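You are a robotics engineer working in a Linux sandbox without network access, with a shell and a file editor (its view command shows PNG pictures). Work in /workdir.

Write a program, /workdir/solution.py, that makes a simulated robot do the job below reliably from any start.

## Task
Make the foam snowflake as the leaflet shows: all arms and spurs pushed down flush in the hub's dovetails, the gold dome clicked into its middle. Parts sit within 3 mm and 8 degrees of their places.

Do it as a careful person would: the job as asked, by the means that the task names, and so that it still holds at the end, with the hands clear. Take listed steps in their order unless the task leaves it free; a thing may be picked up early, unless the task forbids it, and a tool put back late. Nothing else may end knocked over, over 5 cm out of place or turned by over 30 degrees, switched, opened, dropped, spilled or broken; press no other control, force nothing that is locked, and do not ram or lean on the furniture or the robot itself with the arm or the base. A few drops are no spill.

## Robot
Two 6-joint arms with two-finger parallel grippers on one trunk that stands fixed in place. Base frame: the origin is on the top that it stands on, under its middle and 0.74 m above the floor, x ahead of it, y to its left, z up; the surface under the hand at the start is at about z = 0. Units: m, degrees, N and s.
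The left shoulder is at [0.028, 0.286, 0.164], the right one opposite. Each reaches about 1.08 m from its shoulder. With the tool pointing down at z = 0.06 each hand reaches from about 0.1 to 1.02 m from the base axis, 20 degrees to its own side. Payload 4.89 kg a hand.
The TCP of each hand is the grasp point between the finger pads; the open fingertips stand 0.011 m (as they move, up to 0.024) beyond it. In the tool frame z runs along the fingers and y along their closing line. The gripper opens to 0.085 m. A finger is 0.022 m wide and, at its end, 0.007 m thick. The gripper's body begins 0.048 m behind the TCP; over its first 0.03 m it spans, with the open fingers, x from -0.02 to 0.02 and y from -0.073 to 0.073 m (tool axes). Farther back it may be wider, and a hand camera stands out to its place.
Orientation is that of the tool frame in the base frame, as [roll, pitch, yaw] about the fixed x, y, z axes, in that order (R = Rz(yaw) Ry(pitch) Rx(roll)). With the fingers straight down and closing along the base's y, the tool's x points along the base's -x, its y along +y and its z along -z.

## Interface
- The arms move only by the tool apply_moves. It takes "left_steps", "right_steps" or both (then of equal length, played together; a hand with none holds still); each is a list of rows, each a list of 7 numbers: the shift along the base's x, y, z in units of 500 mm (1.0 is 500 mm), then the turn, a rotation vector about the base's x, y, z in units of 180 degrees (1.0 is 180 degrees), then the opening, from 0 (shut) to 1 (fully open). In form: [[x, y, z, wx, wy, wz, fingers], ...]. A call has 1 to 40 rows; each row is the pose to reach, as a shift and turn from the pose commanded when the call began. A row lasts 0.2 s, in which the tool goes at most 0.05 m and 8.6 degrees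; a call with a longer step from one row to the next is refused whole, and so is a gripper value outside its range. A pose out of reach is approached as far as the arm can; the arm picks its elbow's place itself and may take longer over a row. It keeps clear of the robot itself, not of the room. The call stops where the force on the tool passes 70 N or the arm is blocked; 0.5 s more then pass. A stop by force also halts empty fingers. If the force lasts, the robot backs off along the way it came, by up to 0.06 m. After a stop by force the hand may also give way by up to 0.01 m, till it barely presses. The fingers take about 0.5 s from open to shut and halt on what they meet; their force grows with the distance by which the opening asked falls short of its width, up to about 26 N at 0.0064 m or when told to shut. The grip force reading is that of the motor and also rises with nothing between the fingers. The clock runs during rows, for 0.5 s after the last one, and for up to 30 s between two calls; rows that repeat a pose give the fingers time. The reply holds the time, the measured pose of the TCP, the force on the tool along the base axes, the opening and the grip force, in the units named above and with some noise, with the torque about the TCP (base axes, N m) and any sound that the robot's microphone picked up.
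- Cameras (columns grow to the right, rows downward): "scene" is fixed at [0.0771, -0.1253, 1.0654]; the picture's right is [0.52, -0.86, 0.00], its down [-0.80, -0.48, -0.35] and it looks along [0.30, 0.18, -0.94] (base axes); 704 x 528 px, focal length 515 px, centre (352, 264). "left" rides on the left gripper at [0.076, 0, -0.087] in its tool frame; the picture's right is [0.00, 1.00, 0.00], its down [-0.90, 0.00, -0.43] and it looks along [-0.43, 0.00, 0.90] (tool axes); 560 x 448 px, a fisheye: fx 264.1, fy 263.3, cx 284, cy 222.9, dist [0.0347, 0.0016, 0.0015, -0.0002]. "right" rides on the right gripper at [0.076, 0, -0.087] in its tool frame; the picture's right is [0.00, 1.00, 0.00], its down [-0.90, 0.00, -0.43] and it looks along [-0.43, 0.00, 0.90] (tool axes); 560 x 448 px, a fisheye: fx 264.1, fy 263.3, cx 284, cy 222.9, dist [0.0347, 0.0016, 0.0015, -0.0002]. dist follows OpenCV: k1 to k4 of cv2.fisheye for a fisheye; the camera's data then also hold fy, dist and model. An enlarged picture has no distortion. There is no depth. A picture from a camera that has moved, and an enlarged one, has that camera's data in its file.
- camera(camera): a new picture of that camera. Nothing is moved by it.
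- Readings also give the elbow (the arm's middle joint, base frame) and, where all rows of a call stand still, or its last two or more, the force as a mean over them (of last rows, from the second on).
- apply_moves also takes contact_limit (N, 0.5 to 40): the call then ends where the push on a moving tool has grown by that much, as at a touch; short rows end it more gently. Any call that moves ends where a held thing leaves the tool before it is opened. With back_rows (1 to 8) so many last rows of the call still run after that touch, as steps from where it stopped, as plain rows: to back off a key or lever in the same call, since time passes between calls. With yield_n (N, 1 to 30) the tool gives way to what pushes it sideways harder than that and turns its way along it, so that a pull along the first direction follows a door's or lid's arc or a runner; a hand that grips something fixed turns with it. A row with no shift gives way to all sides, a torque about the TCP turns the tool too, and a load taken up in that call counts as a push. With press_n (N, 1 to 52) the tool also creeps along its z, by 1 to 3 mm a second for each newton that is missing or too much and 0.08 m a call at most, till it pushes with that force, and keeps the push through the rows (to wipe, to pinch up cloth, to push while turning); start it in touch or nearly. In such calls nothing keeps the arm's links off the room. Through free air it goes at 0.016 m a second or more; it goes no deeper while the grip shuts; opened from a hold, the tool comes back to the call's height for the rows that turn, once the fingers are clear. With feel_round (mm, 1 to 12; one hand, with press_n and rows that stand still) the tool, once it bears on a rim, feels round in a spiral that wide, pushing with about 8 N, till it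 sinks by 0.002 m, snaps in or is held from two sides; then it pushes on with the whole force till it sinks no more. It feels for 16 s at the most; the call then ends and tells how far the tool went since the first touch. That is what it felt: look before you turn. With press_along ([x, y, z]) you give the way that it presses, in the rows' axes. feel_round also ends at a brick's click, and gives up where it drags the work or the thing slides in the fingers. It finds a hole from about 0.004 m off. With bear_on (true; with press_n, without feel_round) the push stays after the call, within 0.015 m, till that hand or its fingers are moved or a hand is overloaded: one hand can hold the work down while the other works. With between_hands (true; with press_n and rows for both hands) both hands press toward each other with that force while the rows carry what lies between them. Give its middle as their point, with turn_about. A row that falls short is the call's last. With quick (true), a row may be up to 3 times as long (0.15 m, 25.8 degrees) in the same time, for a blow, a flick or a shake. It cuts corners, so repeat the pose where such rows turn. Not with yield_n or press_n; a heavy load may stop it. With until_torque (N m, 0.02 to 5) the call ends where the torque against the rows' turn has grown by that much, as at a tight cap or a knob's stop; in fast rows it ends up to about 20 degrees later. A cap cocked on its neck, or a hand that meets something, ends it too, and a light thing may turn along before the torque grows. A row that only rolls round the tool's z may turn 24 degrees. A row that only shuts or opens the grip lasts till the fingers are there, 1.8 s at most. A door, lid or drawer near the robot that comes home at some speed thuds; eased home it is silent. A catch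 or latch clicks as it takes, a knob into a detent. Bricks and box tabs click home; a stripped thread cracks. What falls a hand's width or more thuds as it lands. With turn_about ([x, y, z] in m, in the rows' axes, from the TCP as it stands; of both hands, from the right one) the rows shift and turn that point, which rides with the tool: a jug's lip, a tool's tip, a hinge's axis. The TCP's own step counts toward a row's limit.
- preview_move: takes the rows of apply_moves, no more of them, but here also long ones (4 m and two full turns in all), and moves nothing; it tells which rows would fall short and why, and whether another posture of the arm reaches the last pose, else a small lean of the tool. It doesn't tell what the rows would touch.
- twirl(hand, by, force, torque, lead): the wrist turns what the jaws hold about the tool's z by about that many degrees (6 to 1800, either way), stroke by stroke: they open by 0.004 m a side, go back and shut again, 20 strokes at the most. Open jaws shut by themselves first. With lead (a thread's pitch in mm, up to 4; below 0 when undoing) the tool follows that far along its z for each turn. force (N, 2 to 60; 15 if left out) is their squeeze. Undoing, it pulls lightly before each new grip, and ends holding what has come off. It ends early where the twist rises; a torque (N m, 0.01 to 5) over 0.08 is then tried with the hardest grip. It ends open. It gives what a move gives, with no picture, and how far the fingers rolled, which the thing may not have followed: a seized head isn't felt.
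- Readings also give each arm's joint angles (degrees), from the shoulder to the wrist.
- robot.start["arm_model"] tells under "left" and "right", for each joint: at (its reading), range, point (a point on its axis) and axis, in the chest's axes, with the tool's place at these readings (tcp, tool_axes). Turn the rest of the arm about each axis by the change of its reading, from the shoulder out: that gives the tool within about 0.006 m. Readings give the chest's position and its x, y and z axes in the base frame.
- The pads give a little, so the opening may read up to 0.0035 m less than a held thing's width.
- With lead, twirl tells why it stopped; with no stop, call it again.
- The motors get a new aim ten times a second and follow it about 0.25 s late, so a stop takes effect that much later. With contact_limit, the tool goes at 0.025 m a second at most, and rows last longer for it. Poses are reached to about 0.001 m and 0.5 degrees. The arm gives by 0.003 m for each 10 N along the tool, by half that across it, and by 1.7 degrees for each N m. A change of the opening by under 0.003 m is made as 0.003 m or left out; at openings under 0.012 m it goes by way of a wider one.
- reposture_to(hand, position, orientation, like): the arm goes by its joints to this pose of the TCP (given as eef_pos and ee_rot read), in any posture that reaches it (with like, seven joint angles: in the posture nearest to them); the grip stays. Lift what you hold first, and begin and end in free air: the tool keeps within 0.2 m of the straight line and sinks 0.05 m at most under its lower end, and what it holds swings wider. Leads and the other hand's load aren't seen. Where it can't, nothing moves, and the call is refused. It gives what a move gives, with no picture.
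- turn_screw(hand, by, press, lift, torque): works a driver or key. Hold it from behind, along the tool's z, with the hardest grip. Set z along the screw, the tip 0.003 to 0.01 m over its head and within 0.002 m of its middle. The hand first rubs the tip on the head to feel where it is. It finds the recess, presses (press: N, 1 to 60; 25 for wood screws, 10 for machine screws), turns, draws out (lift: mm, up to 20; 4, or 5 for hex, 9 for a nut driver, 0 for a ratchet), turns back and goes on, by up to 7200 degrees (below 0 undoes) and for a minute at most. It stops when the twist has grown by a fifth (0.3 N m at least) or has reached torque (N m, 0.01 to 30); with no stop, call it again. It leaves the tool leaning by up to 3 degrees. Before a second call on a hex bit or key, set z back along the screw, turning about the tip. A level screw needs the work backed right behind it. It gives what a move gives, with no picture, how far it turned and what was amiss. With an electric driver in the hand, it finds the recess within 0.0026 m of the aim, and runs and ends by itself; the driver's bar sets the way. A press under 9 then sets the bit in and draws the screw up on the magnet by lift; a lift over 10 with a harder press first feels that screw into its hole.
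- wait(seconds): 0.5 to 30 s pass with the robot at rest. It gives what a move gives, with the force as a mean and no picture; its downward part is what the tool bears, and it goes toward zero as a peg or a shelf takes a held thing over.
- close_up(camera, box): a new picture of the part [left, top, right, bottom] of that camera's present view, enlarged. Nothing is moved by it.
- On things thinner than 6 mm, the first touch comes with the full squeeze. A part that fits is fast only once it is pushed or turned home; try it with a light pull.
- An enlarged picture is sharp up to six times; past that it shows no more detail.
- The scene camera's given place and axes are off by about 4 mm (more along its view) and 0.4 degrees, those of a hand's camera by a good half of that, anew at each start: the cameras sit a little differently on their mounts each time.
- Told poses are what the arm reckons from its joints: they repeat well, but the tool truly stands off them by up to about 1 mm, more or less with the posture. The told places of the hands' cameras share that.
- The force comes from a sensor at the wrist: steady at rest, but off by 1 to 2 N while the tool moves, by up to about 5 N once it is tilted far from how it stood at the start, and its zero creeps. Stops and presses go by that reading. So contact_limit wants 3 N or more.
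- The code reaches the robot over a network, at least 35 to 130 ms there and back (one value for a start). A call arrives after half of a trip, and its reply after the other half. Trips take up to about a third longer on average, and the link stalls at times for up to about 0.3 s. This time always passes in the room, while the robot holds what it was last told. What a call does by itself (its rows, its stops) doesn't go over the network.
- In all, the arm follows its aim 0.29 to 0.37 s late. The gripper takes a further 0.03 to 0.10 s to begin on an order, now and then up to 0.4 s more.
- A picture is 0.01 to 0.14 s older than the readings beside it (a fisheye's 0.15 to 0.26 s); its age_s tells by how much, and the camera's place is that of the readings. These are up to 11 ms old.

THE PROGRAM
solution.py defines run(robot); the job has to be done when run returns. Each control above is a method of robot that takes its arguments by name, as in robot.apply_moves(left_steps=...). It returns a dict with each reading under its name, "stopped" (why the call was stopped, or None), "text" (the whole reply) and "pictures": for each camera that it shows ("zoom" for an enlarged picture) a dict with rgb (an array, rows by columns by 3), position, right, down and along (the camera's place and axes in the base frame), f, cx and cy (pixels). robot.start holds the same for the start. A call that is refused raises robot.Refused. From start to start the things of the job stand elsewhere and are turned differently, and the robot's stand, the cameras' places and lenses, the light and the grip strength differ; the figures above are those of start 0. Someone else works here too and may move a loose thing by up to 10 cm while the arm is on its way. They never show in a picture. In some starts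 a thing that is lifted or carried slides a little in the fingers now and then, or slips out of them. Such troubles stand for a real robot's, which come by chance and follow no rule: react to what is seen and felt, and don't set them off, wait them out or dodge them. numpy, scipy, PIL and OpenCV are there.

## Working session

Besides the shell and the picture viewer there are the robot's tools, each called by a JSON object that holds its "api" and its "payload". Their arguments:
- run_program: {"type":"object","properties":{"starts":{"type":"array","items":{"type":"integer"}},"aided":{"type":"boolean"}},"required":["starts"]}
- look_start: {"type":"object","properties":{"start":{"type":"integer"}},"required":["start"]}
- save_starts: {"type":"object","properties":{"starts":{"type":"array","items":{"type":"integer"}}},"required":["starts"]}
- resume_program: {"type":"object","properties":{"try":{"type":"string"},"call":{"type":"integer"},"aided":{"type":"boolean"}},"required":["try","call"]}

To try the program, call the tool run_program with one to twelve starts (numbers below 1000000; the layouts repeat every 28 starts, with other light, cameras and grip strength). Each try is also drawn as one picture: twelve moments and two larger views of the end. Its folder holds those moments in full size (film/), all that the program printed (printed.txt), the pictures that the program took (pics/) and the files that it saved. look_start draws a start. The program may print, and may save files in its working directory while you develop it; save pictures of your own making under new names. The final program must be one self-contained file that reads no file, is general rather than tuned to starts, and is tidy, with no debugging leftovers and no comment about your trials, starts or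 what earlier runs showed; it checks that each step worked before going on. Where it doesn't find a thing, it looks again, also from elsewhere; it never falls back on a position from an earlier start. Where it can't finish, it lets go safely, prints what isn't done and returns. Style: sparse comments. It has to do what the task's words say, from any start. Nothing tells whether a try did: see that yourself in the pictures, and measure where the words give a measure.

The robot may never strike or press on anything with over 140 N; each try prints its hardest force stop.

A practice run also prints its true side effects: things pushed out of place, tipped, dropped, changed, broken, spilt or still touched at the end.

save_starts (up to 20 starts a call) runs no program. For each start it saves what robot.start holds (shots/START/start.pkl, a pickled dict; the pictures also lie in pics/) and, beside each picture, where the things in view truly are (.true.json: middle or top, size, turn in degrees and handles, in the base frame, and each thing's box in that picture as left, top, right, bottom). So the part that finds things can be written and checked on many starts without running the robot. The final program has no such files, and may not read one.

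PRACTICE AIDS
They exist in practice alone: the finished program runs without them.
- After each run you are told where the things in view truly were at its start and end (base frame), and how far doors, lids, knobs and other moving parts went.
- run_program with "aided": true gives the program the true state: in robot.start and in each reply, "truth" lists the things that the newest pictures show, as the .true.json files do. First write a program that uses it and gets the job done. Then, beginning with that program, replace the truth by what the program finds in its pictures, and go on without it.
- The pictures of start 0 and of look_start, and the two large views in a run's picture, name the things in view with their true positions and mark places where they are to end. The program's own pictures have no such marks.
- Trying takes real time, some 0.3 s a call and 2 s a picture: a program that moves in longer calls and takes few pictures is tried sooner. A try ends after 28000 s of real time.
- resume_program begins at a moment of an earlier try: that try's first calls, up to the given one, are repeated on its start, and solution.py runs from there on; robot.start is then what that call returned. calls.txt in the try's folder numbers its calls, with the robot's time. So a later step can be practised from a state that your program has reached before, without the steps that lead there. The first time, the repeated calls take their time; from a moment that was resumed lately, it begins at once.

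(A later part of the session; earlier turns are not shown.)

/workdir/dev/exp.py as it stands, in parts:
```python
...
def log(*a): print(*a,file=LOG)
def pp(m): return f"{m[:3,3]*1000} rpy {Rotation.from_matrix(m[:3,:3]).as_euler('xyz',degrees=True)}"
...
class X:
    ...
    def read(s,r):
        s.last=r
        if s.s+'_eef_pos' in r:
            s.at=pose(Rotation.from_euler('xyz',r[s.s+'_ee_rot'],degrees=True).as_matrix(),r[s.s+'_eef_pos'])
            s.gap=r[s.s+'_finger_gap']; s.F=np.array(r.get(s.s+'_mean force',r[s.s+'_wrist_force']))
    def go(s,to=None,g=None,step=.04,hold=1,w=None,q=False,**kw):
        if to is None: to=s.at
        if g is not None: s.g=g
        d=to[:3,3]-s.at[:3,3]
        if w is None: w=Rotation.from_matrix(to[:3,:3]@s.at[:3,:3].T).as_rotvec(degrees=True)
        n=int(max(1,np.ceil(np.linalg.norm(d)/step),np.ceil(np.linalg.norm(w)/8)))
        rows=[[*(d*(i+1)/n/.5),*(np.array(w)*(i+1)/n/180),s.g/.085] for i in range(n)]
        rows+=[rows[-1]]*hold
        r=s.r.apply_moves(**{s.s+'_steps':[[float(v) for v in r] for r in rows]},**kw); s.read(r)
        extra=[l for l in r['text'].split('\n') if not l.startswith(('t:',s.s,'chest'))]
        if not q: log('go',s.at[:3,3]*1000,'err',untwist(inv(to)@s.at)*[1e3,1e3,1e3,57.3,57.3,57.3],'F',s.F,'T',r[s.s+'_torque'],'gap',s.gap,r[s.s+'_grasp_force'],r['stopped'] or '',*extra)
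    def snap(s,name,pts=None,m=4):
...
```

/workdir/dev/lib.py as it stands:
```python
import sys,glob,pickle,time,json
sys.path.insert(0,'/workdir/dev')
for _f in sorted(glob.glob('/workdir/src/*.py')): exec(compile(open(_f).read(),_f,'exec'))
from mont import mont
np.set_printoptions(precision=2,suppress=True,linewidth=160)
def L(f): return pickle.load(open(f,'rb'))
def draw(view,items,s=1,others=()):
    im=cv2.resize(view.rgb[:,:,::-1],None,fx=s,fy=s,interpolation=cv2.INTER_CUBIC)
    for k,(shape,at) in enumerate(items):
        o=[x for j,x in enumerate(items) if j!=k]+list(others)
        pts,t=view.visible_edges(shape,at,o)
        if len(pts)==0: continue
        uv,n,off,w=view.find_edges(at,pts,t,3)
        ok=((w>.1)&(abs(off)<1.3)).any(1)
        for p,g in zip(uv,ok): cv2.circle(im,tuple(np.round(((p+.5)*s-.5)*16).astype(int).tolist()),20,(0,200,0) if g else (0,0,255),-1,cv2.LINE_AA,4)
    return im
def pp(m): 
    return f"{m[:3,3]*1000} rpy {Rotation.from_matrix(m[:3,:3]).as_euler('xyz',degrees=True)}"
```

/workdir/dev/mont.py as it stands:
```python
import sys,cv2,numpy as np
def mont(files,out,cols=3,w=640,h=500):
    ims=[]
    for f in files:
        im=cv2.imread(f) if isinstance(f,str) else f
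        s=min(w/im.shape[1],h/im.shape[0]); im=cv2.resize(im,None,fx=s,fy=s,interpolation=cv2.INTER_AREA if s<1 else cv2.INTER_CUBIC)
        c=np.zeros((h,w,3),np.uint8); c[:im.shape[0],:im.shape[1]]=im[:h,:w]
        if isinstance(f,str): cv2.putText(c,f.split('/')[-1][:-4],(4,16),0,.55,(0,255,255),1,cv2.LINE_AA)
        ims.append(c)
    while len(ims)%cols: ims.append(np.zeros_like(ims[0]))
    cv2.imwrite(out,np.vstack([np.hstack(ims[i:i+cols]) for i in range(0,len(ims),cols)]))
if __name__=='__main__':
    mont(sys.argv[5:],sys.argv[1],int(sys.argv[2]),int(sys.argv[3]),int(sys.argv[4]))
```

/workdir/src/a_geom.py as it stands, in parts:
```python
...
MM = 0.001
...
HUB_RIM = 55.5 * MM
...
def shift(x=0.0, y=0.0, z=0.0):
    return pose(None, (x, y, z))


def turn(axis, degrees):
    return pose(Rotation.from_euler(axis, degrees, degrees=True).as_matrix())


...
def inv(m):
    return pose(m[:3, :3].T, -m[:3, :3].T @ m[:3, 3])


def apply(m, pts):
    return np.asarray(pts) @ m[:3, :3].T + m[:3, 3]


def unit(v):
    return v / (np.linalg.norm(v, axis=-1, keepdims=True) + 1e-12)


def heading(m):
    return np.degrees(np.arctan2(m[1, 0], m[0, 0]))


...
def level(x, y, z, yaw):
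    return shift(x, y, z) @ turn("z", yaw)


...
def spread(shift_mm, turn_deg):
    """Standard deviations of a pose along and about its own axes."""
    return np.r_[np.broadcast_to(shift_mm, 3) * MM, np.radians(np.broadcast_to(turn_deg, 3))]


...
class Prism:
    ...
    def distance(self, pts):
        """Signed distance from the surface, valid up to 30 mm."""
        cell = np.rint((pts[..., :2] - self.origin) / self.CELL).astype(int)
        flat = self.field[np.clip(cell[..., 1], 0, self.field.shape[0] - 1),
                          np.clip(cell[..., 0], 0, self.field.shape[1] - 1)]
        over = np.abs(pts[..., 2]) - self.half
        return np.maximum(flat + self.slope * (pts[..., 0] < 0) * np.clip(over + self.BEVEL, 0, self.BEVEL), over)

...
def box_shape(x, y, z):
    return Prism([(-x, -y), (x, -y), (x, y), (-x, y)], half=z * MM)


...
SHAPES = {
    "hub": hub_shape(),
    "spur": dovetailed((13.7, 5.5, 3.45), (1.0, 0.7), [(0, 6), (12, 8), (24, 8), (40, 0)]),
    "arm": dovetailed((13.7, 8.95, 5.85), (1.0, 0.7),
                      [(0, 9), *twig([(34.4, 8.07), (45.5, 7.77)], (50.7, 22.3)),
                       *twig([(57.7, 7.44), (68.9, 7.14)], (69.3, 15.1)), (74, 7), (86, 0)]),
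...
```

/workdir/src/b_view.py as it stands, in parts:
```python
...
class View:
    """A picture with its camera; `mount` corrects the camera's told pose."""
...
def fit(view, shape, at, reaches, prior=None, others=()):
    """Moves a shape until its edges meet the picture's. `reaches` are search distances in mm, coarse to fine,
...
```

```bash
cd /workdir; d=$(ls -d runs/* | tail -1); cd $d; sed -e 's/  */ /g' log.txt | cut -c1-200; python3 ../../dev/mont.py /tmp/a.png 4 480 480 shov0.png shov1.png sout.png ahov0.png ahov1.png aout.png d0.png d2.png d3.png d4.png d5.png d6.png
```

```text
go [ 317.1 -283.2 99.5] err [-0.2 -0.11 0.04 0.2 0.1 0.2 ] F [ 0.38 -0.02 0.14] T [-0.02, 0.03, 0.02] gap 0.04 0.0 left_eef_pos: [0.4501, 0.42, 0.3302] left_ee_rot: [179.9, 0.0, -179.9] left_wrist_for
pre [ 315.8 -269.76 23.27] rpy [ 0.14 0.37 -79.68] 0.9731568694114685
go [ 318.4 -283.2 39.7] err [ 0.31 0.15 -0.16 -0.2 0.1 0.02] F [0.1 0.1 0.5] T [-0.01, 0.02, 0.0] gap 0.03 0.2 left_eef_pos: [0.45, 0.42, 0.3302] left_ee_rot: [179.9, 0.0, -179.9] left_wrist_force: [0
go [ 318.4 -283.2 39.7] err [0. 0. 0. 0. 0. 0.] F [-0.12 0.11 0.52] T [-0.02, -0.05, 0.0] gap 0.0097 22.5 left_eef_pos: [0.4501, 0.42, 0.3302] left_ee_rot: [179.9, 0.0, -179.9] left_wrist_force: [0.3,
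go [ 317.5 -283.1 109.6] err [ 0.26 -0.87 0.1 0.1 -0. 0. ] F [0.3 0. 0.2] T [0.02, 0.05, 0.0] gap 0.0097 22.8 left_eef_pos: [0.4501, 0.4199, 0.3302] left_ee_rot: [179.9, 0.0, -179.9] left_wrist_force:
lift [ 26.43 1.92 -32.5 ] rpy [ 5. -32.51 0.71] 0.42754167318344116
go [467.4 -17.5 96.5] err [-0.05 -0.21 -0.43 0.12 0.04 0.29] F [0.64 0.27 1.09] T [0.04, -0.09, 0.04] gap 0.0097 22.6 left_eef_pos: [0.4501, 0.4201, 0.3302] left_ee_rot: [179.9, 0.0, -179.9] left_wris
inh [-10.83 3.5 47.18] rpy [-165.49 28.24 -179.54] 0.54 hub [378.86 -19.48 21.9 ] rpy [-0. 0.1 -0.03] 0.81
 rel [16.71 1.39 29.01] rpy [ 8.76 4.17 -1.7 ]
go [447.8 -11.1 91.7] err [-0.15 0.22 0.05 0.08 0.03 -0.28] F [ 0.52 -0.73 0.94] T [0.14, 0.05, -0.01] gap 0.0097 22.3 left_eef_pos: [0.4499, 0.4201, 0.3302] left_ee_rot: [179.9, 0.0, -179.9] left_wri
inh [-7.59 3.94 43.4 ] rpy [-161.24 22.17 -179.23] 0.37 hub [378.93 -19.59 21.83] rpy [ 0. 0.03 -0.04] 0.86
 rel [-0.64 1.91 28.47] rpy [ 4.09 5.97 -1.51]
go [444.7 -9.3 86.5] err [-0.12 0.09 -0.84 -0.3 -0.2 0.44] F [ 0.49 -1.2 0.4 ] T [0.19, 0.0, -0.05] gap 0.0097 22.8 left_eef_pos: [0.4499, 0.42, 0.3302] left_ee_rot: [179.9, 0.0, -179.9] left_wrist_fo
inh [-4.15 4.16 39.77] rpy [-158.99 17.14 -179.22] 0.44 hub [378.7 -19.65 22.18] rpy [-0.04 0.04 -0.01] 0.82
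 rel [-0.6 2.16 26.59] rpy [ 2.35 4.41 -2.07]
go [441.7 -9.9 80.9] err [ 0.6 -0.24 0.67 0.12 0.03 -0.2 ] F [ 0.91 -0.79 -0.09] T [0.1, 0.12, -0.04] gap 0.0097 22.5 left_eef_pos: [0.45, 0.42, 0.3302] left_ee_rot: [179.9, 0.0, -179.9] left_wrist_fo
go [441.9 -9.9 78.8] err [-0.22 0.03 0.03 0. 0. 0. ] F [ 0.52 -0.52 0.06] T [0.12, 0.08, -0.04] gap 0.0097 23.2 left_eef_pos: [0.4501, 0.42, 0.3302] left_ee_rot: [179.9, 0.0, -179.9] left_wrist_force:
go [441.8 -10.1 76.9] err [ 0.11 -0.22 0.01 0. 0. 0. ] F [ 0.34 -1.01 -0.06] T [0.12, 0.07, -0.04] gap 0.0097 23.1 left_eef_pos: [0.4501, 0.42, 0.3302] left_ee_rot: [179.9, 0.0, -179.9] left_wrist_for
go [441.8 -10. 74.9] err [ 0.01 0.09 -0.03 0. 0. 0. ] F [ 0.13 -0.93 0.33] T [0.14, -0.01, 0.0] gap 0.0097 22.9 left_eef_pos: [0.4501, 0.42, 0.3302] left_ee_rot: [179.9, 0.0, -179.9] left_wrist_force:
go [441.9 -9.8 72.7] err [-0.13 0.26 0.08 0. 0. 0. ] F [ 0.59 -0.95 0.21] T [0.19, 0.09, -0.04] gap 0.0097 23.0 left_eef_pos: [0.4501, 0.42, 0.3302] left_ee_rot: [179.9, 0.0, -179.9] left_wrist_force:
go [441.8 -9.8 70.8] err [ 0.12 -0.03 -0.06 0. 0. 0. ] F [ 0.4 -1.04 0.07] T [0.14, 0.06, -0.02] gap 0.0097 22.5 left_eef_pos: [0.4501, 0.42, 0.3302] left_ee_rot: [179.9, 0.0, -179.9] left_wrist_force
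go [441.7 -9.9 68.7] err [ 0.06 -0.06 0.15 0. 0. 0. ] F [ 0.41 -0.56 0.54] T [0.14, 0.0, -0.01] gap 0.0097 22.5 left_eef_pos: [0.4501, 0.42, 0.3302] left_ee_rot: [179.9, 0.0, -179.9] left_wrist_force:
go [441.7 -9.8 66.6] err [-0.02 0.13 0.05 0. 0. 0. ] F [ 0.4 -0.65 0.49] T [0.11, 0.02, 0.0] gap 0.0097 22.3 left_eef_pos: [0.4501, 0.42, 0.3302] left_ee_rot: [179.9, 0.0, -179.9] left_wrist_force: [0
go [441.8 -9.9 64.6] err [-0.1 -0.1 0. 0. 0. 0. ] F [ 0.59 -1.2 0.38] T [0.2, 0.07, -0.05] gap 0.0097 22.6 left_eef_pos: [0.4501, 0.42, 0.3302] left_ee_rot: [179.9, 0.0, -179.9] left_wrist_force: [0.4
go [441.9 -9.7 62.8] err [-0.02 0.11 -0.28 0. 0. 0. ] F [ 0.15 -1.42 0.11] T [0.26, 0.02, -0.06] gap 0.0097 22.6 left_eef_pos: [0.4501, 0.42, 0.3302] left_ee_rot: [179.9, 0.0, -179.9] left_wrist_force
go [441.9 -9.8 60.6] err [-0.07 -0.02 0.21 0. 0. 0. ] F [-0.09 -0.88 -0.01] T [0.13, -0.04, 0.01] gap 0.0097 22.9 left_eef_pos: [0.4501, 0.42, 0.3302] left_ee_rot: [179.9, 0.0, -179.9] left_wrist_forc
go [441.8 -9.9 58.8] err [ 0.14 -0.16 -0.11 0. 0. 0. ] F [-0.05 -0.52 -0.01] T [0.09, 0.02, 0.01] gap 0.0097 22.8 left_eef_pos: [0.4501, 0.42, 0.3302] left_ee_rot: [179.9, 0.0, -179.9] left_wrist_forc
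go [441.7 -10.1 57.1] err [ 0.16 -0.29 -0.17 0. 0. 0. ] F [-0.31 -0.68 1.3 ] T [0.11, 0.0, 0.02] gap 0.0097 22.6 left_eef_pos: [0.4501, 0.42, 0.3302] left_ee_rot: [179.9, 0.0, -179.9] left_wrist_force
go [442. -9.7 55.5] err [-0.14 0.23 -0.58 0. 0. 0. ] F [-0.48 -0.68 2.78] T [0.12, 0.0, 0.01] gap 0.0097 22.4 left_eef_pos: [0.4501, 0.42, 0.3302] left_ee_rot: [179.9, 0.0, -179.9] left_wrist_force: [
go [441.9 -9.7 53.9] err [ 0.21 -0.14 -0.33 0.1 0.09 -0.04] F [-0.65 -0.84 3.85] T [0.06, 0.01, 0.03] gap 0.0097 22.5 left_eef_pos: [0.45, 0.42, 0.3302] left_ee_rot: [179.9, 0.0, -179.9] left_wrist_fo
go [442. -9.5 52.4] err [ 0.06 0.01 -0.54 0. 0. 0. ] F [-0.8 -0.82 5.57] T [0.04, 0.03, 0.04] gap 0.0097 22.1 left_eef_pos: [0.45, 0.42, 0.3302] left_ee_rot: [179.9, 0.0, -179.9] left_wrist_force: [0.
go [442.5 -9.3 50.9] err [-0.32 -0. -0.66 -0. -0.09 0.04] F [ 1.2 -0.98 6.75] T [0.04, 0.06, 0.03] gap 0.0097 22.5 left_eef_pos: [0.45, 0.42, 0.3302] left_ee_rot: [179.9, 0.0, -179.9] left_wrist_force
go [443. -8.5 52.9] err [ 0.16 0.02 -2.21 -0.2 0.19 -0.07] F [ 0.21 -0.38 4.24] T [0.23, 0.14, -0.07] gap 0.0288 0.2 left_eef_pos: [0.45, 0.42, 0.3302] left_ee_rot: [179.9, 0.0, -179.9] left_wrist_for
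go [441.7 -9.9 98.5] err [-0.14 0.27 4.79 0.2 -0.19 0.07] F [ 0.27 -0.92 0.18] T [0.12, 0.11, -0.05] gap 0.0276 0.1 left_eef_pos: [0.4501, 0.42, 0.3302] left_ee_rot: [179.9, 0.0, -179.9] left_wrist_fo
 out [-3.63 2.4 10.01] rpy [ 3.35 3.29 -3.03] 0.17664934694766998 0.9073569774627686
go [ 377.3 -151.4 99.1] err [-0.53 -0.01 0.38 -0.4 0.2 -0.2 ] F [ 0.3 -0.54 0.35] T [0.09, 0.05, 0.02] gap 0.0396 0.1 left_eef_pos: [0.4501, 0.42, 0.3302] left_ee_rot: [179.9, 0.0, -179.9] left_wrist_
pre [ 389.14 -158.21 22.92] rpy [ 0.1 0.15 154.3 ] 0.9706108570098877
go [ 376.7 -151.5 39.6] err [-0.11 -0.65 -0.12 0.1 -0.1 0.1 ] F [-0.4 -0.2 0.4] T [0.02, -0.03, 0.02] gap 0.0295 0.0 left_eef_pos: [0.4501, 0.42, 0.3302] left_ee_rot: [179.9, 0.0, -179.9] left_wrist_f
go [ 376.7 -151.5 39.5] err [0. 0. 0.1 0. 0. 0. ] F [ 0.01 -0.07 0.29] T [0.03, -0.01, 0.02] gap 0.0108 22.5 left_eef_pos: [0.4501, 0.42, 0.3302] left_ee_rot: [179.9, 0.0, -179.9] left_wrist_force: [0
go [ 376.7 -152.2 110.2] err [ 0.3 0.63 -0.7 0. 0. 0. ] F [-0.1 -0.4 -0.3] T [0.07, -0.01, 0.02] gap 0.0108 22.8 left_eef_pos: [0.45, 0.4199, 0.3302] left_ee_rot: [179.9, 0.0, -179.9] left_wrist_force
lift [0.22 2.41 0.35] rpy [ 1.67 1.21 -1.52] 0.3539859354496002
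go [380.9 68.3 64.4] err [-0.11 -0.51 0.05 0.15 -0. 0.11] F [ 0.09 0.26 -0.62] T [-0.01, 0.02, 0.0] gap 0.0108 22.9 left_eef_pos: [0.45, 0.42, 0.3302] left_ee_rot: [179.9, 0.0, -179.9] left_wrist_forc
inh [12.38 3.54 19.18] rpy [-175.58 -1.76 178.71] 0.33 hub [376.26 -18.67 22.62] rpy [-0.14 0.06 0.16] 0.86
 rel [19.34 -2.27 22.44] rpy [2.32 0.57 2.57]
go [378.2 49.2 66. ] err [-0.15 0.24 0.22 -0.21 0.03 0.2 ] F [0.11 0.03 0.13] T [-0.05, 0.01, 0.0] gap 0.0108 23.0 left_eef_pos: [0.4501, 0.4198, 0.3302] left_ee_rot: [179.9, 0.0, -179.9] left_wrist_f
inh [ 7.81 3.07 30.26] rpy [-175.25 -4.85 178.64] 0.38 hub [376.3 -18.74 22.49] rpy [-0.17 0.04 0.17] 0.82
 rel [ 5.52 -1.02 13.08] rpy [ 0.57 3.06 -0.37]
go [376.8 42.4 75.4] err [ 0.06 0.04 -0.14 0.46 0.14 -0.3 ] F [-0.01 0.52 -0.25] T [-0.09, 0.02, -0.01] gap 0.0108 23.0 left_eef_pos: [0.4501, 0.4199, 0.3302] left_ee_rot: [179.9, 0.0, -179.9] left_wr
inh [ 7.71 2.55 29.98] rpy [-169.43 -4.4 176.38] 0.36 hub [376.29 -18.9 22.7 ] rpy [-0.18 0.03 0.16] 0.85
 rel [ 0.45 -0.74 22.27] rpy [ 5.16 -0.07 2.54]
go [374. 42. 74.2] err [ 0.33 -0.51 -0.12 -0.07 -0.18 0.14] F [0.25 0.33 0.1 ] T [-0.08, -0.03, -0.01] gap 0.0108 23.5 left_eef_pos: [0.4501, 0.4199, 0.3302] left_ee_rot: [179.9, 0.0, -179.9] left_wri
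go [373.9 42.4 72. ] err [-0.38 0.16 0.21 0. 0. 0. ] F [-0.04 0.09 0.24] T [0.02, 0.03, 0.01] gap 0.0108 22.3 left_eef_pos: [0.4501, 0.42, 0.3302] left_ee_rot: [179.9, 0.0, -179.9] left_wrist_force: [
go [374. 42.2 70.2] err [ 0.18 -0.15 -0.19 0. 0. 0. ] F [ 0.68 -0.07 0.02] T [0.02, 0.1, 0.03] gap 0.0108 22.7 left_eef_pos: [0.4501, 0.42, 0.3302] left_ee_rot: [179.9, 0.0, -179.9] left_wrist_force: 
go [374.2 42.2 68.1] err [-0. -0.18 0.13 0. 0. 0. ] F [ 0.59 0.31 -0.15] T [-0.05, 0.03, 0.0] gap 0.0108 22.6 left_eef_pos: [0.4501, 0.42, 0.3302] left_ee_rot: [179.9, 0.0, -179.9] left_wrist_force: [
go [374. 41.9 66.2] err [ 0.3 0.16 -0.16 0. 0. 0. ] F [0.32 0.26 0.29] T [-0.01, 0.04, 0.0] gap 0.0108 22.4 left_eef_pos: [0.4501, 0.42, 0.3302] left_ee_rot: [179.9, 0.0, -179.9] left_wrist_force: [0.
go [373.8 42.1 63.9] err [-0.16 0.26 0.27 0. 0. 0. ] F [ 0.47 0.47 -0.38] T [-0.06, 0.09, 0.0] gap 0.0108 22.4 left_eef_pos: [0.4501, 0.42, 0.3302] left_ee_rot: [179.9, 0.0, -179.9] left_wrist_force: 
go [373.9 42.1 61.8] err [ 0. -0.08 0.12 0. 0. 0. ] F [ 0.15 0.45 -0.44] T [-0.07, 0.0, 0.0] gap 0.0108 22.7 left_eef_pos: [0.4501, 0.42, 0.3302] left_ee_rot: [179.9, 0.0, -179.9] left_wrist_force: [0
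go [373.9 42.1 60.2] err [-0.03 -0.07 -0.39 0. 0.1 -0.02] F [-0.11 0.28 1.54] T [-0.01, -0.04, 0.03] gap 0.0108 22.7 left_eef_pos: [0.4501, 0.42, 0.3302] left_ee_rot: [179.9, 0.0, -179.9] left_wrist_f
go [373.9 42.1 58.9] err [-0.06 -0.12 -0.69 0. 0. 0. ] F [0.18 0.43 2.55] T [-0.13, 0.06, 0.02] gap 0.0108 22.9 left_eef_pos: [0.4501, 0.42, 0.3302] left_ee_rot: [179.9, 0.0, -179.9] left_wrist_force:
go [374.2 42.3 57.4] err [-0.26 -0.37 -0.42 -0. 0.1 -0.02] F [0.33 0.08 4.75] T [-0.14, 0.05, 0.02] gap 0.0108 22.7 left_eef_pos: [0.45, 0.42, 0.3302] left_ee_rot: [179.9, 0.0, -179.9] left_wrist_forc
go [374.3 42.2 56. ] err [ 0.04 -0.21 -0.58 0.1 0.1 -0.02] F [-0.05 -0.15 6.32] T [-0.19, 0.08, 0.0] gap 0.0108 22.1 left_eef_pos: [0.45, 0.42, 0.3302] left_ee_rot: [179.9, 0.0, -179.9] left_wrist_for
go [374.2 42.3 55.1] err [-0.18 -0.09 -1.09 0.1 0. -0. ] F [ 1.37 -0.19 8.28] T [-0.2, 0.03, 0.05] gap 0.0108 23.0 left_eef_pos: [0.45, 0.42, 0.3302] left_ee_rot: [179.9, 0.0, -179.9] left_wrist_force
go [374.5 42.4 54.2] err [-0.2 -0.49 -1.02 -0.1 0.1 -0.02] F [-0.21 -0.36 10.7 ] T [-0.31, 0.06, 0.01] gap 0.0108 22.3 left_eef_pos: [0.45, 0.42, 0.3303] left_ee_rot: [179.9, 0.0, -179.9] left_wrist_f
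go [374.5 42.9 53. ] err [-0.56 -0.11 -0.75 0.2 -0. -0. ] F [ 0.92 0.1 12.73] T [-0.33, -0.02, 0.03] gap 0.0108 22.6 left_eef_pos: [0.45, 0.42, 0.3303] left_ee_rot: [179.9, 0.0, -179.9] left_wrist_for
go [374.4 43.2 51.3] err [-0.32 0.06 -0.29 0. 0. 0. ] F [ 0.89 0.37 13.98] T [-0.29, -0.05, 0.06] gap 0.0108 22.6 left_eef_pos: [0.45, 0.42, 0.3303] left_ee_rot: [179.9, 0.0, -179.9] left_wrist_force:
go [374.5 43.1 50.9] err [-0.03 -0.39 -1.56 -0.01 -0.12 -0.08] F [ 0.24 1.87 16.22] T [-0.31, -0.02, 0.05] gap 0.0108 22.7 left_eef_pos: [0.45, 0.42, 0.3303] left_ee_rot: [179.9, 0.0, -179.9] left_wri
go [374.6 43. 50.3] err [-0.02 -0.36 -1.36 0. 0. 0. ] F [-0.57 1.46 20.46] T [-0.42, 0.07, 0.01] gap 0.0108 22.8 left_eef_pos: [0.45, 0.42, 0.3303] left_ee_rot: [179.9, 0.0, -179.9] left_wrist_force: 
go [374.4 43.7 54.4] err [-1.02 -0.51 -4. -0.09 0.12 0.08] F [0.52 0.14 3.88] T [-0.06, 0.06, 0.0] gap 0.028 0.1 left_eef_pos: [0.45, 0.42, 0.3302] left_ee_rot: [179.9, 0.0, -179.9] left_wrist_force: 
go [373.4 42.4 91.7] err [ 2.36 3.19 12.18 -0.3 -0.1 0.02] F [-0.08 0.09 -0.24] T [-0.03, -0.01, -0.02] gap 0.0276 0.1 left_eef_pos: [0.45, 0.4199, 0.3302] left_ee_rot: [179.9, 0.0, -179.9] left_wrist
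 out [-3.42 -1.31 4.64] rpy [-1.32 3.77 1.29] 0.10928136110305786 0.8237790465354919
go [ 538.4 -330.7 41.9] err [ 0.6 0.3 -0.74 -0.1 -0.2 -0.2 ] F [0.1 0.2 0.2] T [-0.01, 0.03, 0.02] gap 0.0704 0.2 left_eef_pos: [0.4501, 0.42, 0.3302] left_ee_rot: [179.9, 0.0, -179.9] left_wrist_forc
go [ 538.5 -330.6 42.1] err [-0.1 0.1 -0.2 0. -0.1 0.1] F [-0.29 0.22 2.32] T [-0.05, 0.01, 0.02] gap 0.0435 23.0 left_eef_pos: [0.45, 0.42, 0.3302] left_ee_rot: [179.9, 0.0, -179.9] left_wrist_force:
go [ 520.2 -331.3 199. ] err [-0.2 -0.3 1. -0.1 0. -0.1] F [ 0. -0.1 -0.5] T [0.01, 0.02, 0.01] gap 0.0435 22.5 left_eef_pos: [0.4501, 0.4199, 0.3302] left_ee_rot: [179.9, 0.0, -179.9] left_wrist_forc
go [ 379.5 -119.2 250.3] err [ 0.5 0.8 -0.3 0.3 0.2 -0.1] F [ 0.5 -0.3 -0.1] T [0.05, 0.06, 0.01] gap 0.0435 22.8 left_eef_pos: [0.45, 0.42, 0.3302] left_ee_rot: [179.9, 0.0, -179.9] left_wrist_force:
go [380.3 99.9 230.9] err [-0.79 0.3 -0.43 0.03 -0. 0.23] F [0.92 1.65 3.82] T [0.23, 0.11, -0.11] gap 0.0853 0.0 right_eef_pos: [0.3798, -0.1194, 0.2502] right_ee_rot: [-179.6, -0.2, -179.9] right_wr
go [ 381.2 -120.6 249.7] err [-1.2 -0.66 -0.1 0.1 0.22 0.03] F [0.4 2.24 1.97] T [-0.45, 0.06, 0.02] gap 0.0435 22.9 left_eef_pos: [0.3803, 0.0999, 0.2309] left_ee_rot: [179.8, 55.0, 89.7] left_wrist_
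go [ 379.5 -120.2 250.4] err [ 0.5 0.33 -0.3 -0.2 -0.05 0.22] F [1.14 4.41 3.62] T [-0.6, 0.16, 0.19] gap 0.0435 22.4 left_eef_pos: [0.3803, 0.0999, 0.2309] left_ee_rot: [179.8, 55.0, 89.7] left_wrist
go [ 380.2 -119.3 199.6] err [-0.2 0.7 0.4 0.1 -0.4 -0.2] F [0.51 0.29 0.19] T [-0.03, 0.14, 0.01] gap 0.0435 23.3 left_eef_pos: [0.3803, 0.1, 0.2309] left_ee_rot: [179.8, 55.0, 89.7] left_wrist_force
go [ 379.6 -119.8 199.8] err [ 0.2 -0.4 0.2 -0.3 0.2 0.2] F [0.1 0.26 0.06] T [-0.07, 0.03, 0.01] gap 0.0435 22.9 left_eef_pos: [0.3803, 0.0999, 0.2309] left_ee_rot: [179.8, 55.0, 89.7] left_wrist_for
```

View /tmp/a.png

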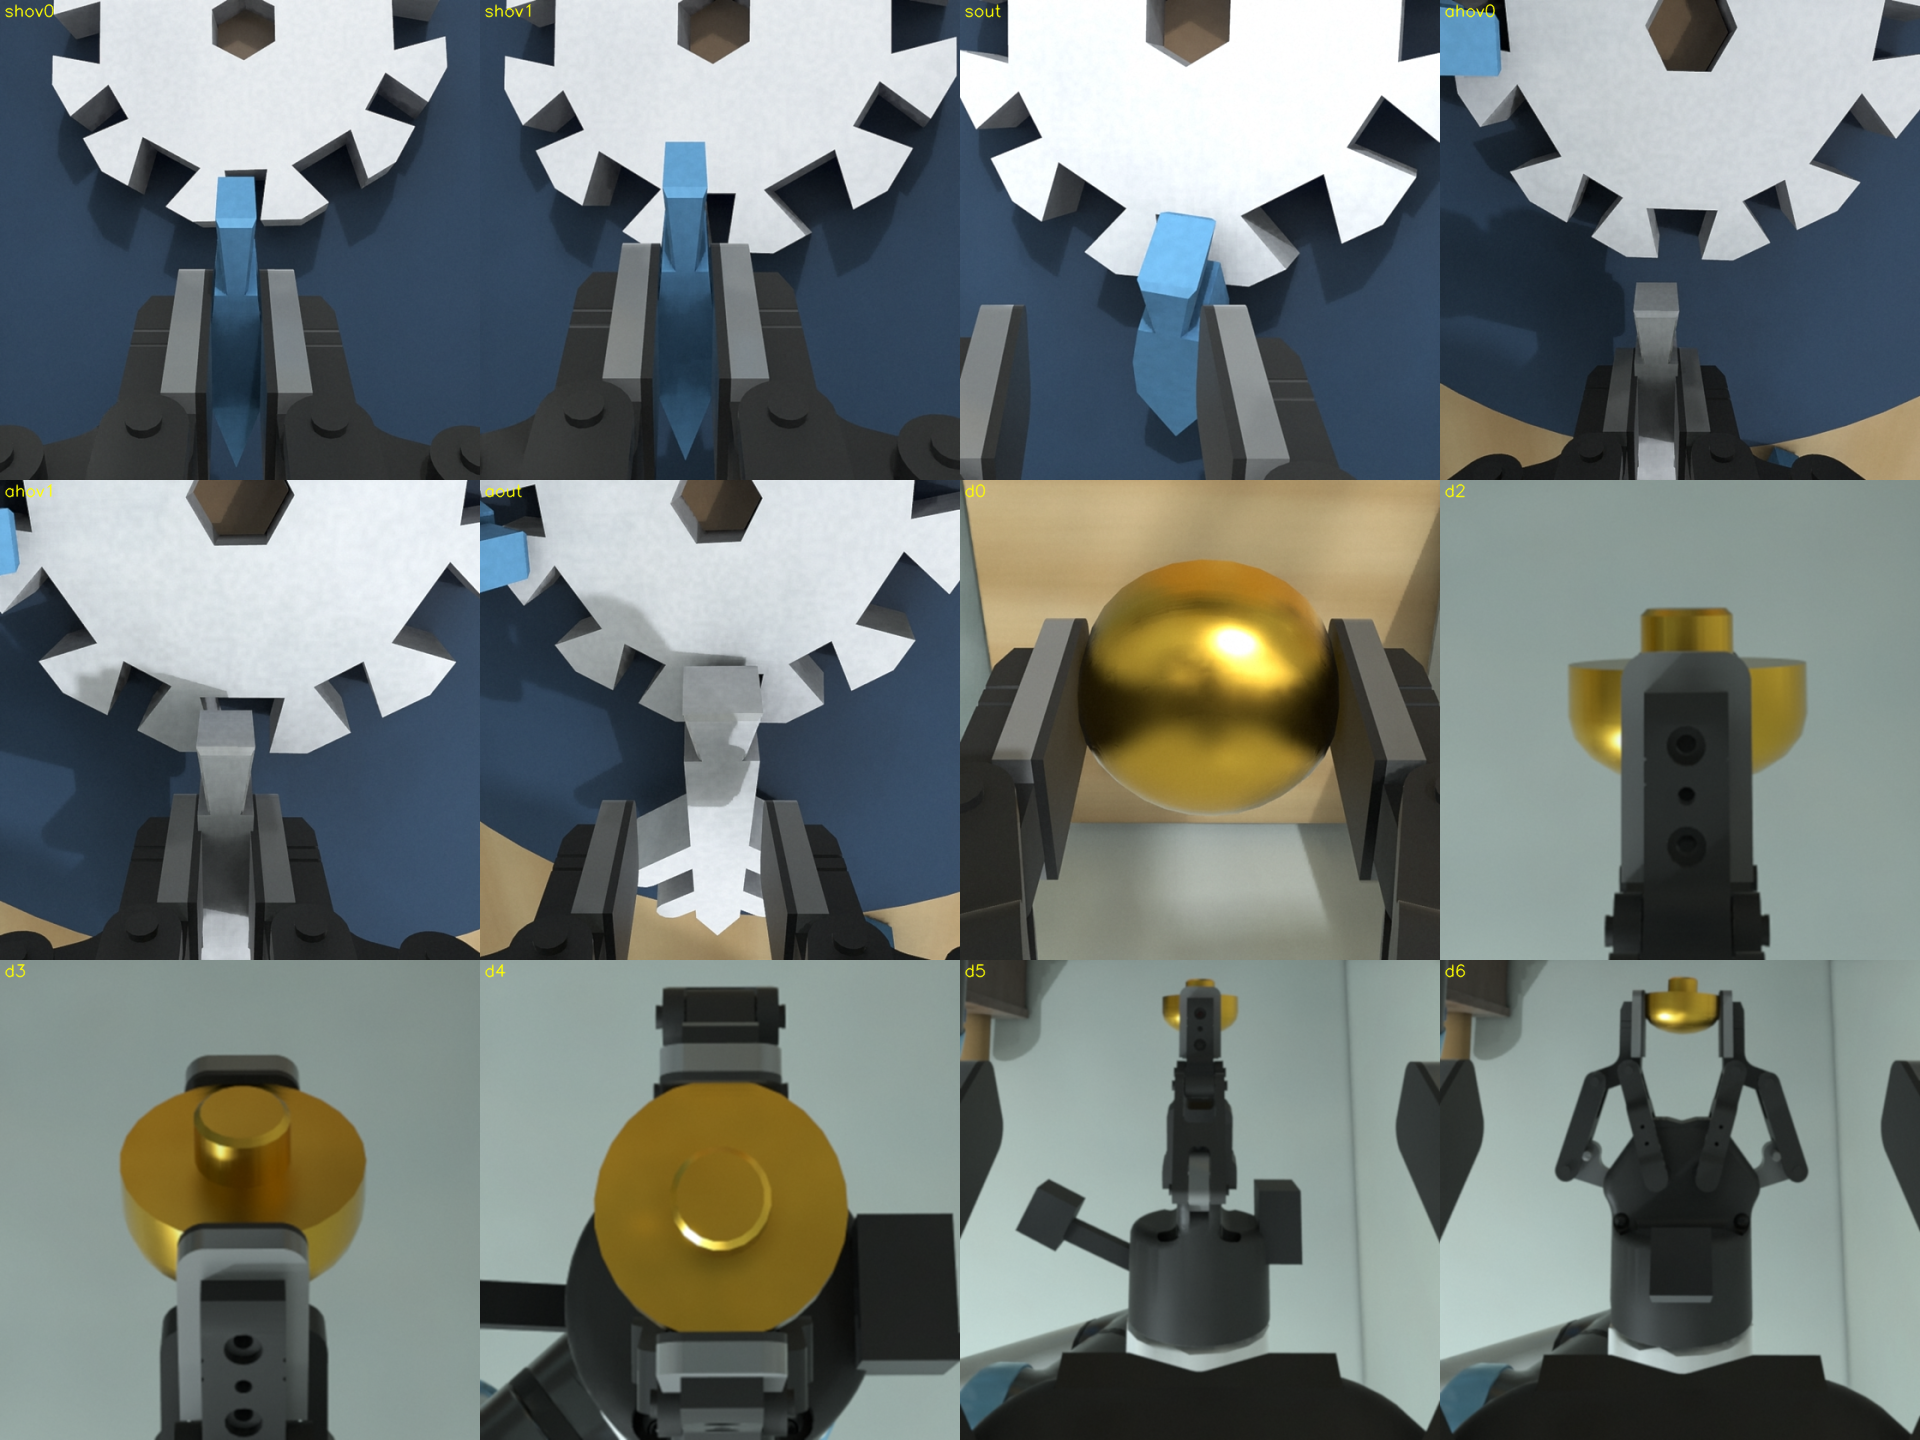

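```bash
cd /workdir; sed -i "s/if not l.startswith(('t:',s.s,'chest'))/if not l.startswith(('t:','left','right','chest'))/" dev/exp.py; cat > dev/t2.py <<'EOF'
exec(open('/workdir/dev/lib.py').read())
import copy
from scipy.optimize import least_squares
FLIP=turn('y',180)
def tip(g): return (11+np.sqrt(57.15**2-(g/MM/2-5.5)**2)-43.56)*MM
d='runs/007_start9/'
def scaled(S,s):
    T=copy.copy(S); s=np.array(s); T.points=S.points*s; T.tangents=unit(S.tangents*s); T.face1=unit(S.face1/s); T.face2=unit(S.face2/s)
    T.distance=lambda p:S.distance(p/s); T.lo=S.lo*s; T.hi=S.hi*s; return T
ims=[]
for n,k,w in [('slift','spur',16),('shov0','spur',16),('shov1','spur',16),('alift','arm',18),('ahov0','arm',18),('ahov1','arm',18)]:
    p=L(d+n+'.pkl'); g=p['gap']; tool=p['tool']
    fing=[(box_shape(11,3.9,19),tool@shift(0,j*(g/2+3.5*MM),tip(g)-19*MM)) for j in(-1,1)]+[(box_shape(14,14,15),tool@shift(0,j*(g/2+14*MM),tip(g)-50*MM)) for j in(-1,1)]
    v=View(p,None,fing); at0=tool@inv(shift(.014,0,-.007+tip(w*MM))@FLIP)
    res=[]
    for sx in (1,1.02,1.05):
      for sz in (1,1.04,1.08,1.12):
        for sy in np.arange(.54,.72,.02):
            m,s=fit(v,scaled(SHAPES[k],(sx,sy,sz)),at0,[2,1,.5,.3],prior=(at0,spread([3,1,3],[1,5,1])))
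            res.append((s,sx,sy,sz,m))
    res.sort(key=lambda r:-r[0])
    for r in res[:2]: print(n,g,np.round(r[:4],2),pp(inv(at0)@r[4]))
    r=res[0]; ims.append(draw(v,[(scaled(SHAPES[k],r[1:4]),r[4])],2)[250:1120,250:870])
p=L(d+'d2.pkl'); print(p['f'],np.linalg.norm(p['position']-[.3798,-.1194,.235]))
mont([ims[i] for i in (0,1,3,4)],'/tmp/a.png',4,500,700)
EOF
python3 dev/t2.py
```

```text
slift 0.0097 [0.91 1.05 0.64 1.  ] [ 2.7   0.9  -1.67] rpy [0.24 1.22 0.27]
slift 0.0097 [0.76 1.05 0.64 1.04] [ 3.61  0.93 -3.82] rpy [ 0.13 -0.91  0.2 ]
shov0 0.0097 [0.82 1.02 0.64 1.12] [ 1.6   0.64 -2.1 ] rpy [-0.09 -2.26  0.12]
shov0 0.0097 [0.8  1.05 0.58 1.  ] [-0.29  0.67  3.19] rpy [0.26 3.78 0.16]
shov1 0.0097 [0.94 1.02 0.62 1.  ] [1.68 0.31 0.45] rpy [0.22 0.69 0.14]
shov1 0.0097 [0.94 1.02 0.62 1.04] [ 2.24  0.32 -0.66] rpy [0.24 0.14 0.15]
alift 0.0108 [0.89 1.05 0.64 1.12] [ 3.5   0.   -5.75] rpy [0.48 0.02 0.05]
alift 0.0108 [0.89 1.   0.62 1.12] [ 1.43 -0.01 -2.56] rpy [ 0.49 -0.77  0.06]
ahov0 0.0108 [0.89 1.   0.64 1.12] [ 2.63  0.21 -3.4 ] rpy [ 0.32 -0.82  0.13]
ahov0 0.0108 [0.88 1.02 0.64 1.12] [ 3.05  0.21 -3.76] rpy [ 0.3  -0.73  0.14]
ahov1 0.0108 [0.83 1.02 0.64 1.08] [ 2.66  0.22 -3.81] rpy [0.22 0.22 0.12]
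ahov1 0.0108 [0.82 1.   0.64 1.12] [ 2.44  0.19 -3.74] rpy [ 0.24 -0.73 -0.01]
2089.0 0.33419293828565555
```

View /tmp/a.png

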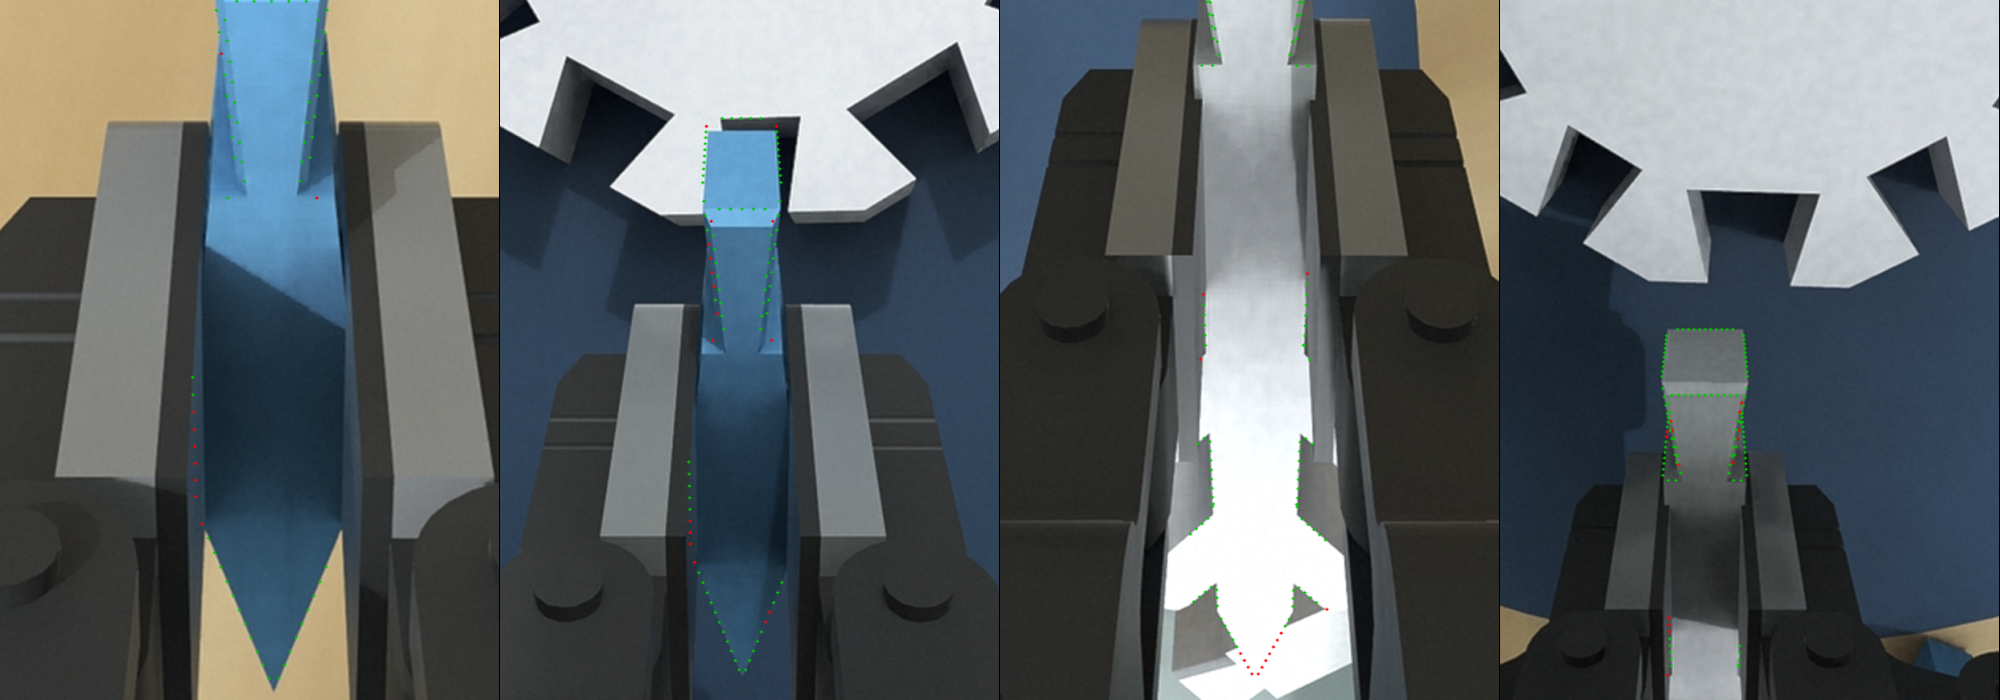

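```bash
cd /workdir; cat >> dev/exp.py <<'EOF'
import copy
def scaled(S,s):
    T=copy.copy(S); s=np.array(s); c=S.middle; T.points=(S.points-c)*s+c; T.tangents=unit(S.tangents*s); T.face1=unit(S.face1/s); T.face2=unit(S.face2/s)
    T.distance=lambda p:S.distance((p-c)/s+c); T.lo=(S.lo-c)*s+c; T.hi=(S.hi-c)*s+c; return T
EOF
cat src/a_geom.py src/b_view.py dev/exp.py - > solution.py <<'EOF'
def run(robot):
    l,h=X(robot,'left'),X(robot,'right')
    l.go(shift(.45,.42,.33)@FLIP,q=1); h.go(shift(.35,-.28,.2)@FLIP,q=1)
    hub=level(.377,-.02,.022,0); placed=[]
    for nm,k,at,ang,w in [('s','spur',level(.317,-.282,.022,-80)@shift(-.013),0,16),('a','arm',level(.358,-.142,.022,154)@shift(-.036),90,17.8)]:
        S=SHAPES[k]
        G=shift(.014,0,-.007+tip(w*MM))@FLIP
        if nm=='a': h.go(shift(.35,-.2,.12)@turn('z',60)@FLIP,q=1)
        h.go(shift(z=.06)@at@G,g=.04,hold=3,q=1)
        v=h.snap(nm+'pre',apply(at,S.hull)); at,sc=fit(v,S,at,[5,3,1.5,.7,.3]); log('pre',pp(at),sc)
        at=level(*at[:2,3],.022,heading(at))
        h.go(at@G,g=.03,step=.015,q=1)
        for i,u in enumerate([2,-14,1,-14,3,-14,4.5,-14,w,-14,2]):
            h.go(g=(w-u)*MM,hold=4,q=u<0)
            if u>0 or i==1: v=h.snap(f'{nm}sq{i}',apply(at,S.hull*[1,.6,1]))
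        inh=inv(h.at)@at; S=scaled(S,(1.01,(h.gap+.3*MM)/(w*MM),1.01))
        h.go(shift(z=.07)@h.at,q=1)
        slot=hub@turn('z',ang)@shift(HUB_RIM+.4*MM)
        h.go(shift(z=.07)@slot@inv(inh),q=1); inh0=inh
        for i,(out,up) in enumerate([(.025,.025),(0,.024)]):
            h.go(hub@turn('z',ang)@shift(HUB_RIM+.4*MM+out,0,up)@inv(inh),hold=3,q=1)
            v=h.snap(f'{nm}hov{i}',np.r_[apply(h.at@inh,S.hull[S.hull[:,0]<.045]),apply(hub@turn('z',ang),[[0,-.04,.01],[0,.04,.01]])])
            m,sc=fit(v,S,h.at@inh,[2,1,.5,.3],prior=(h.at@inh,spread([1,1,.3],[.3,.3,.5]))); hub,s2=fit(v,SHAPES['hub'],hub,[4,2,1,.5,.3],others=[(S,m)]+placed)
            inh=inv(h.at)@m
            log('inh',pp(inv(inh0)@inh),'%.2f'%sc,'hub',pp(hub),'%.2f'%s2); log('  rel',pp(inv(hub@turn('z',ang)@shift(HUB_RIM))@m))
        to=hub@turn('z',ang)@shift(HUB_RIM+.4*MM,0,.021)@inv(inh)
        h.go(to,hold=3); h.go(to,hold=3)
        for i in range(16):
            h.go(shift(z=-.002)@h.at,hold=2,q=1)
            log('  d',(inv(hub@turn('z',ang)@shift(HUB_RIM))@h.at@inh)[:3,3]*1000,h.F,*[l for l in h.last['text'].split('\n') if not l.startswith(('t:','left','right','chest'))])
            if h.F[2]>25: break
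        v=h.snap(f'{nm}in',np.r_[apply(h.at@inh,S.hull[S.hull[:,0]<.045]),apply(hub@turn('z',ang),[[0,-.04,.01],[0,.04,.01]])])
        h.go(g=.028,hold=3); h.go(shift(z=.05)@h.at,hold=3,g=.05,q=1)
        at=hub@turn('z',ang)@shift(HUB_RIM); S=SHAPES[k]
        v=h.snap(f'{nm}out',np.r_[apply(at,S.hull),apply(hub@turn('z',ang),[[0,-.04,.01],[0,.04,.01]])])
        m,sc=fit(v,S,at,[2,1,.5,.3],others=[(SHAPES['hub'],hub)]); hub,s2=fit(v,SHAPES['hub'],hub,[2,1,.5,.3],others=[(S,m)]+placed)
        log('  out',pp(inv(hub@turn('z',ang)@shift(HUB_RIM))@m),sc,s2); placed.append((S,at))
EOF
```

```text
(no output)
```

{"api": "run_program", "payload": {"starts": [9]}}

```text
start 9: the program ran to its end; ended at 136 s after 102 calls; force stops 0; side effects: none; picture: runs/008_start9/film.png
truly, at the start (base frame, m): snowflake arm middle [0.29, 0.361, 0.022], turned 97.0 degrees; snowflake spur middle [0.339, 0.149, 0.022], turned 68.0 degrees; snowflake arm middle [0.219, -0.107, 0.022], turned -80.0 degrees; snowflake spur middle [0.174, 0.081, 0.01], turned 117.0 degrees; snowflake arm middle [0.17, 0.256, 0.01], turned 65.0 degrees; snowflake spur middle [0.236, 0.013, 0.022], turned -98.0 degrees; snowflake arm middle [0.358, -0.142, 0.022], turned 154.0 degrees; snowflake spur middle [0.317, -0.282, 0.022], turned -80.0 degrees; snowflake arm middle [0.479, 0.323, 0.022], turned 170.0 degrees; snowflake spur middle [0.506, 0.082, 0.022], turned -119.0 degrees; snowflake arm middle [0.443, -0.316, 0.022], turned -31.0 degrees; snowflake spur middle [0.201, -0.297, 0.008], turned 94.0 degrees; centre dome middle [0.539, -0.331, 0.028], turned -99.0 degrees; snowflake leaflet middle [0.636, -0.02, 0.145], turned -90.0 degrees; snowflake kit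 board middle [0.479, -0.02, 0.012], turned -90.0 degrees; snowflake hub middle [0.377, -0.02, 0.022], turned -90.0 degrees
truly, at the end (base frame, m): snowflake arm middle [0.29, 0.361, 0.022], turned 97.0 degrees; snowflake spur middle [0.339, 0.149, 0.022], turned 68.0 degrees; snowflake arm middle [0.22, -0.107, 0.022], turned -80.0 degrees; snowflake spur middle [0.174, 0.081, 0.01], turned 117.0 degrees; snowflake arm middle [0.17, 0.256, 0.01], turned 65.0 degrees; snowflake spur middle [0.236, 0.013, 0.022], turned -98.0 degrees; snowflake arm middle [0.376, 0.072, 0.022], turned 90.0 degrees; snowflake spur middle [0.446, -0.02, 0.022], turned 0.0 degrees; snowflake arm middle [0.479, 0.323, 0.022], turned 170.0 degrees; snowflake spur middle [0.506, 0.082, 0.022], turned -119.0 degrees; snowflake arm middle [0.443, -0.316, 0.022], turned -31.0 degrees; snowflake spur middle [0.201, -0.297, 0.008], turned 94.0 degrees; centre dome middle [0.539, -0.331, 0.028], turned -99.0 degrees; snowflake hub middle [0.377, -0.02, 0.022], turned -90.0 degrees; snowflake kit board middle [0.479, -0.02, 0.012], turned -90.0 degrees; snowflake leaflet middle [0.636, -0.02, 0.145], turned -90.0 degrees
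```

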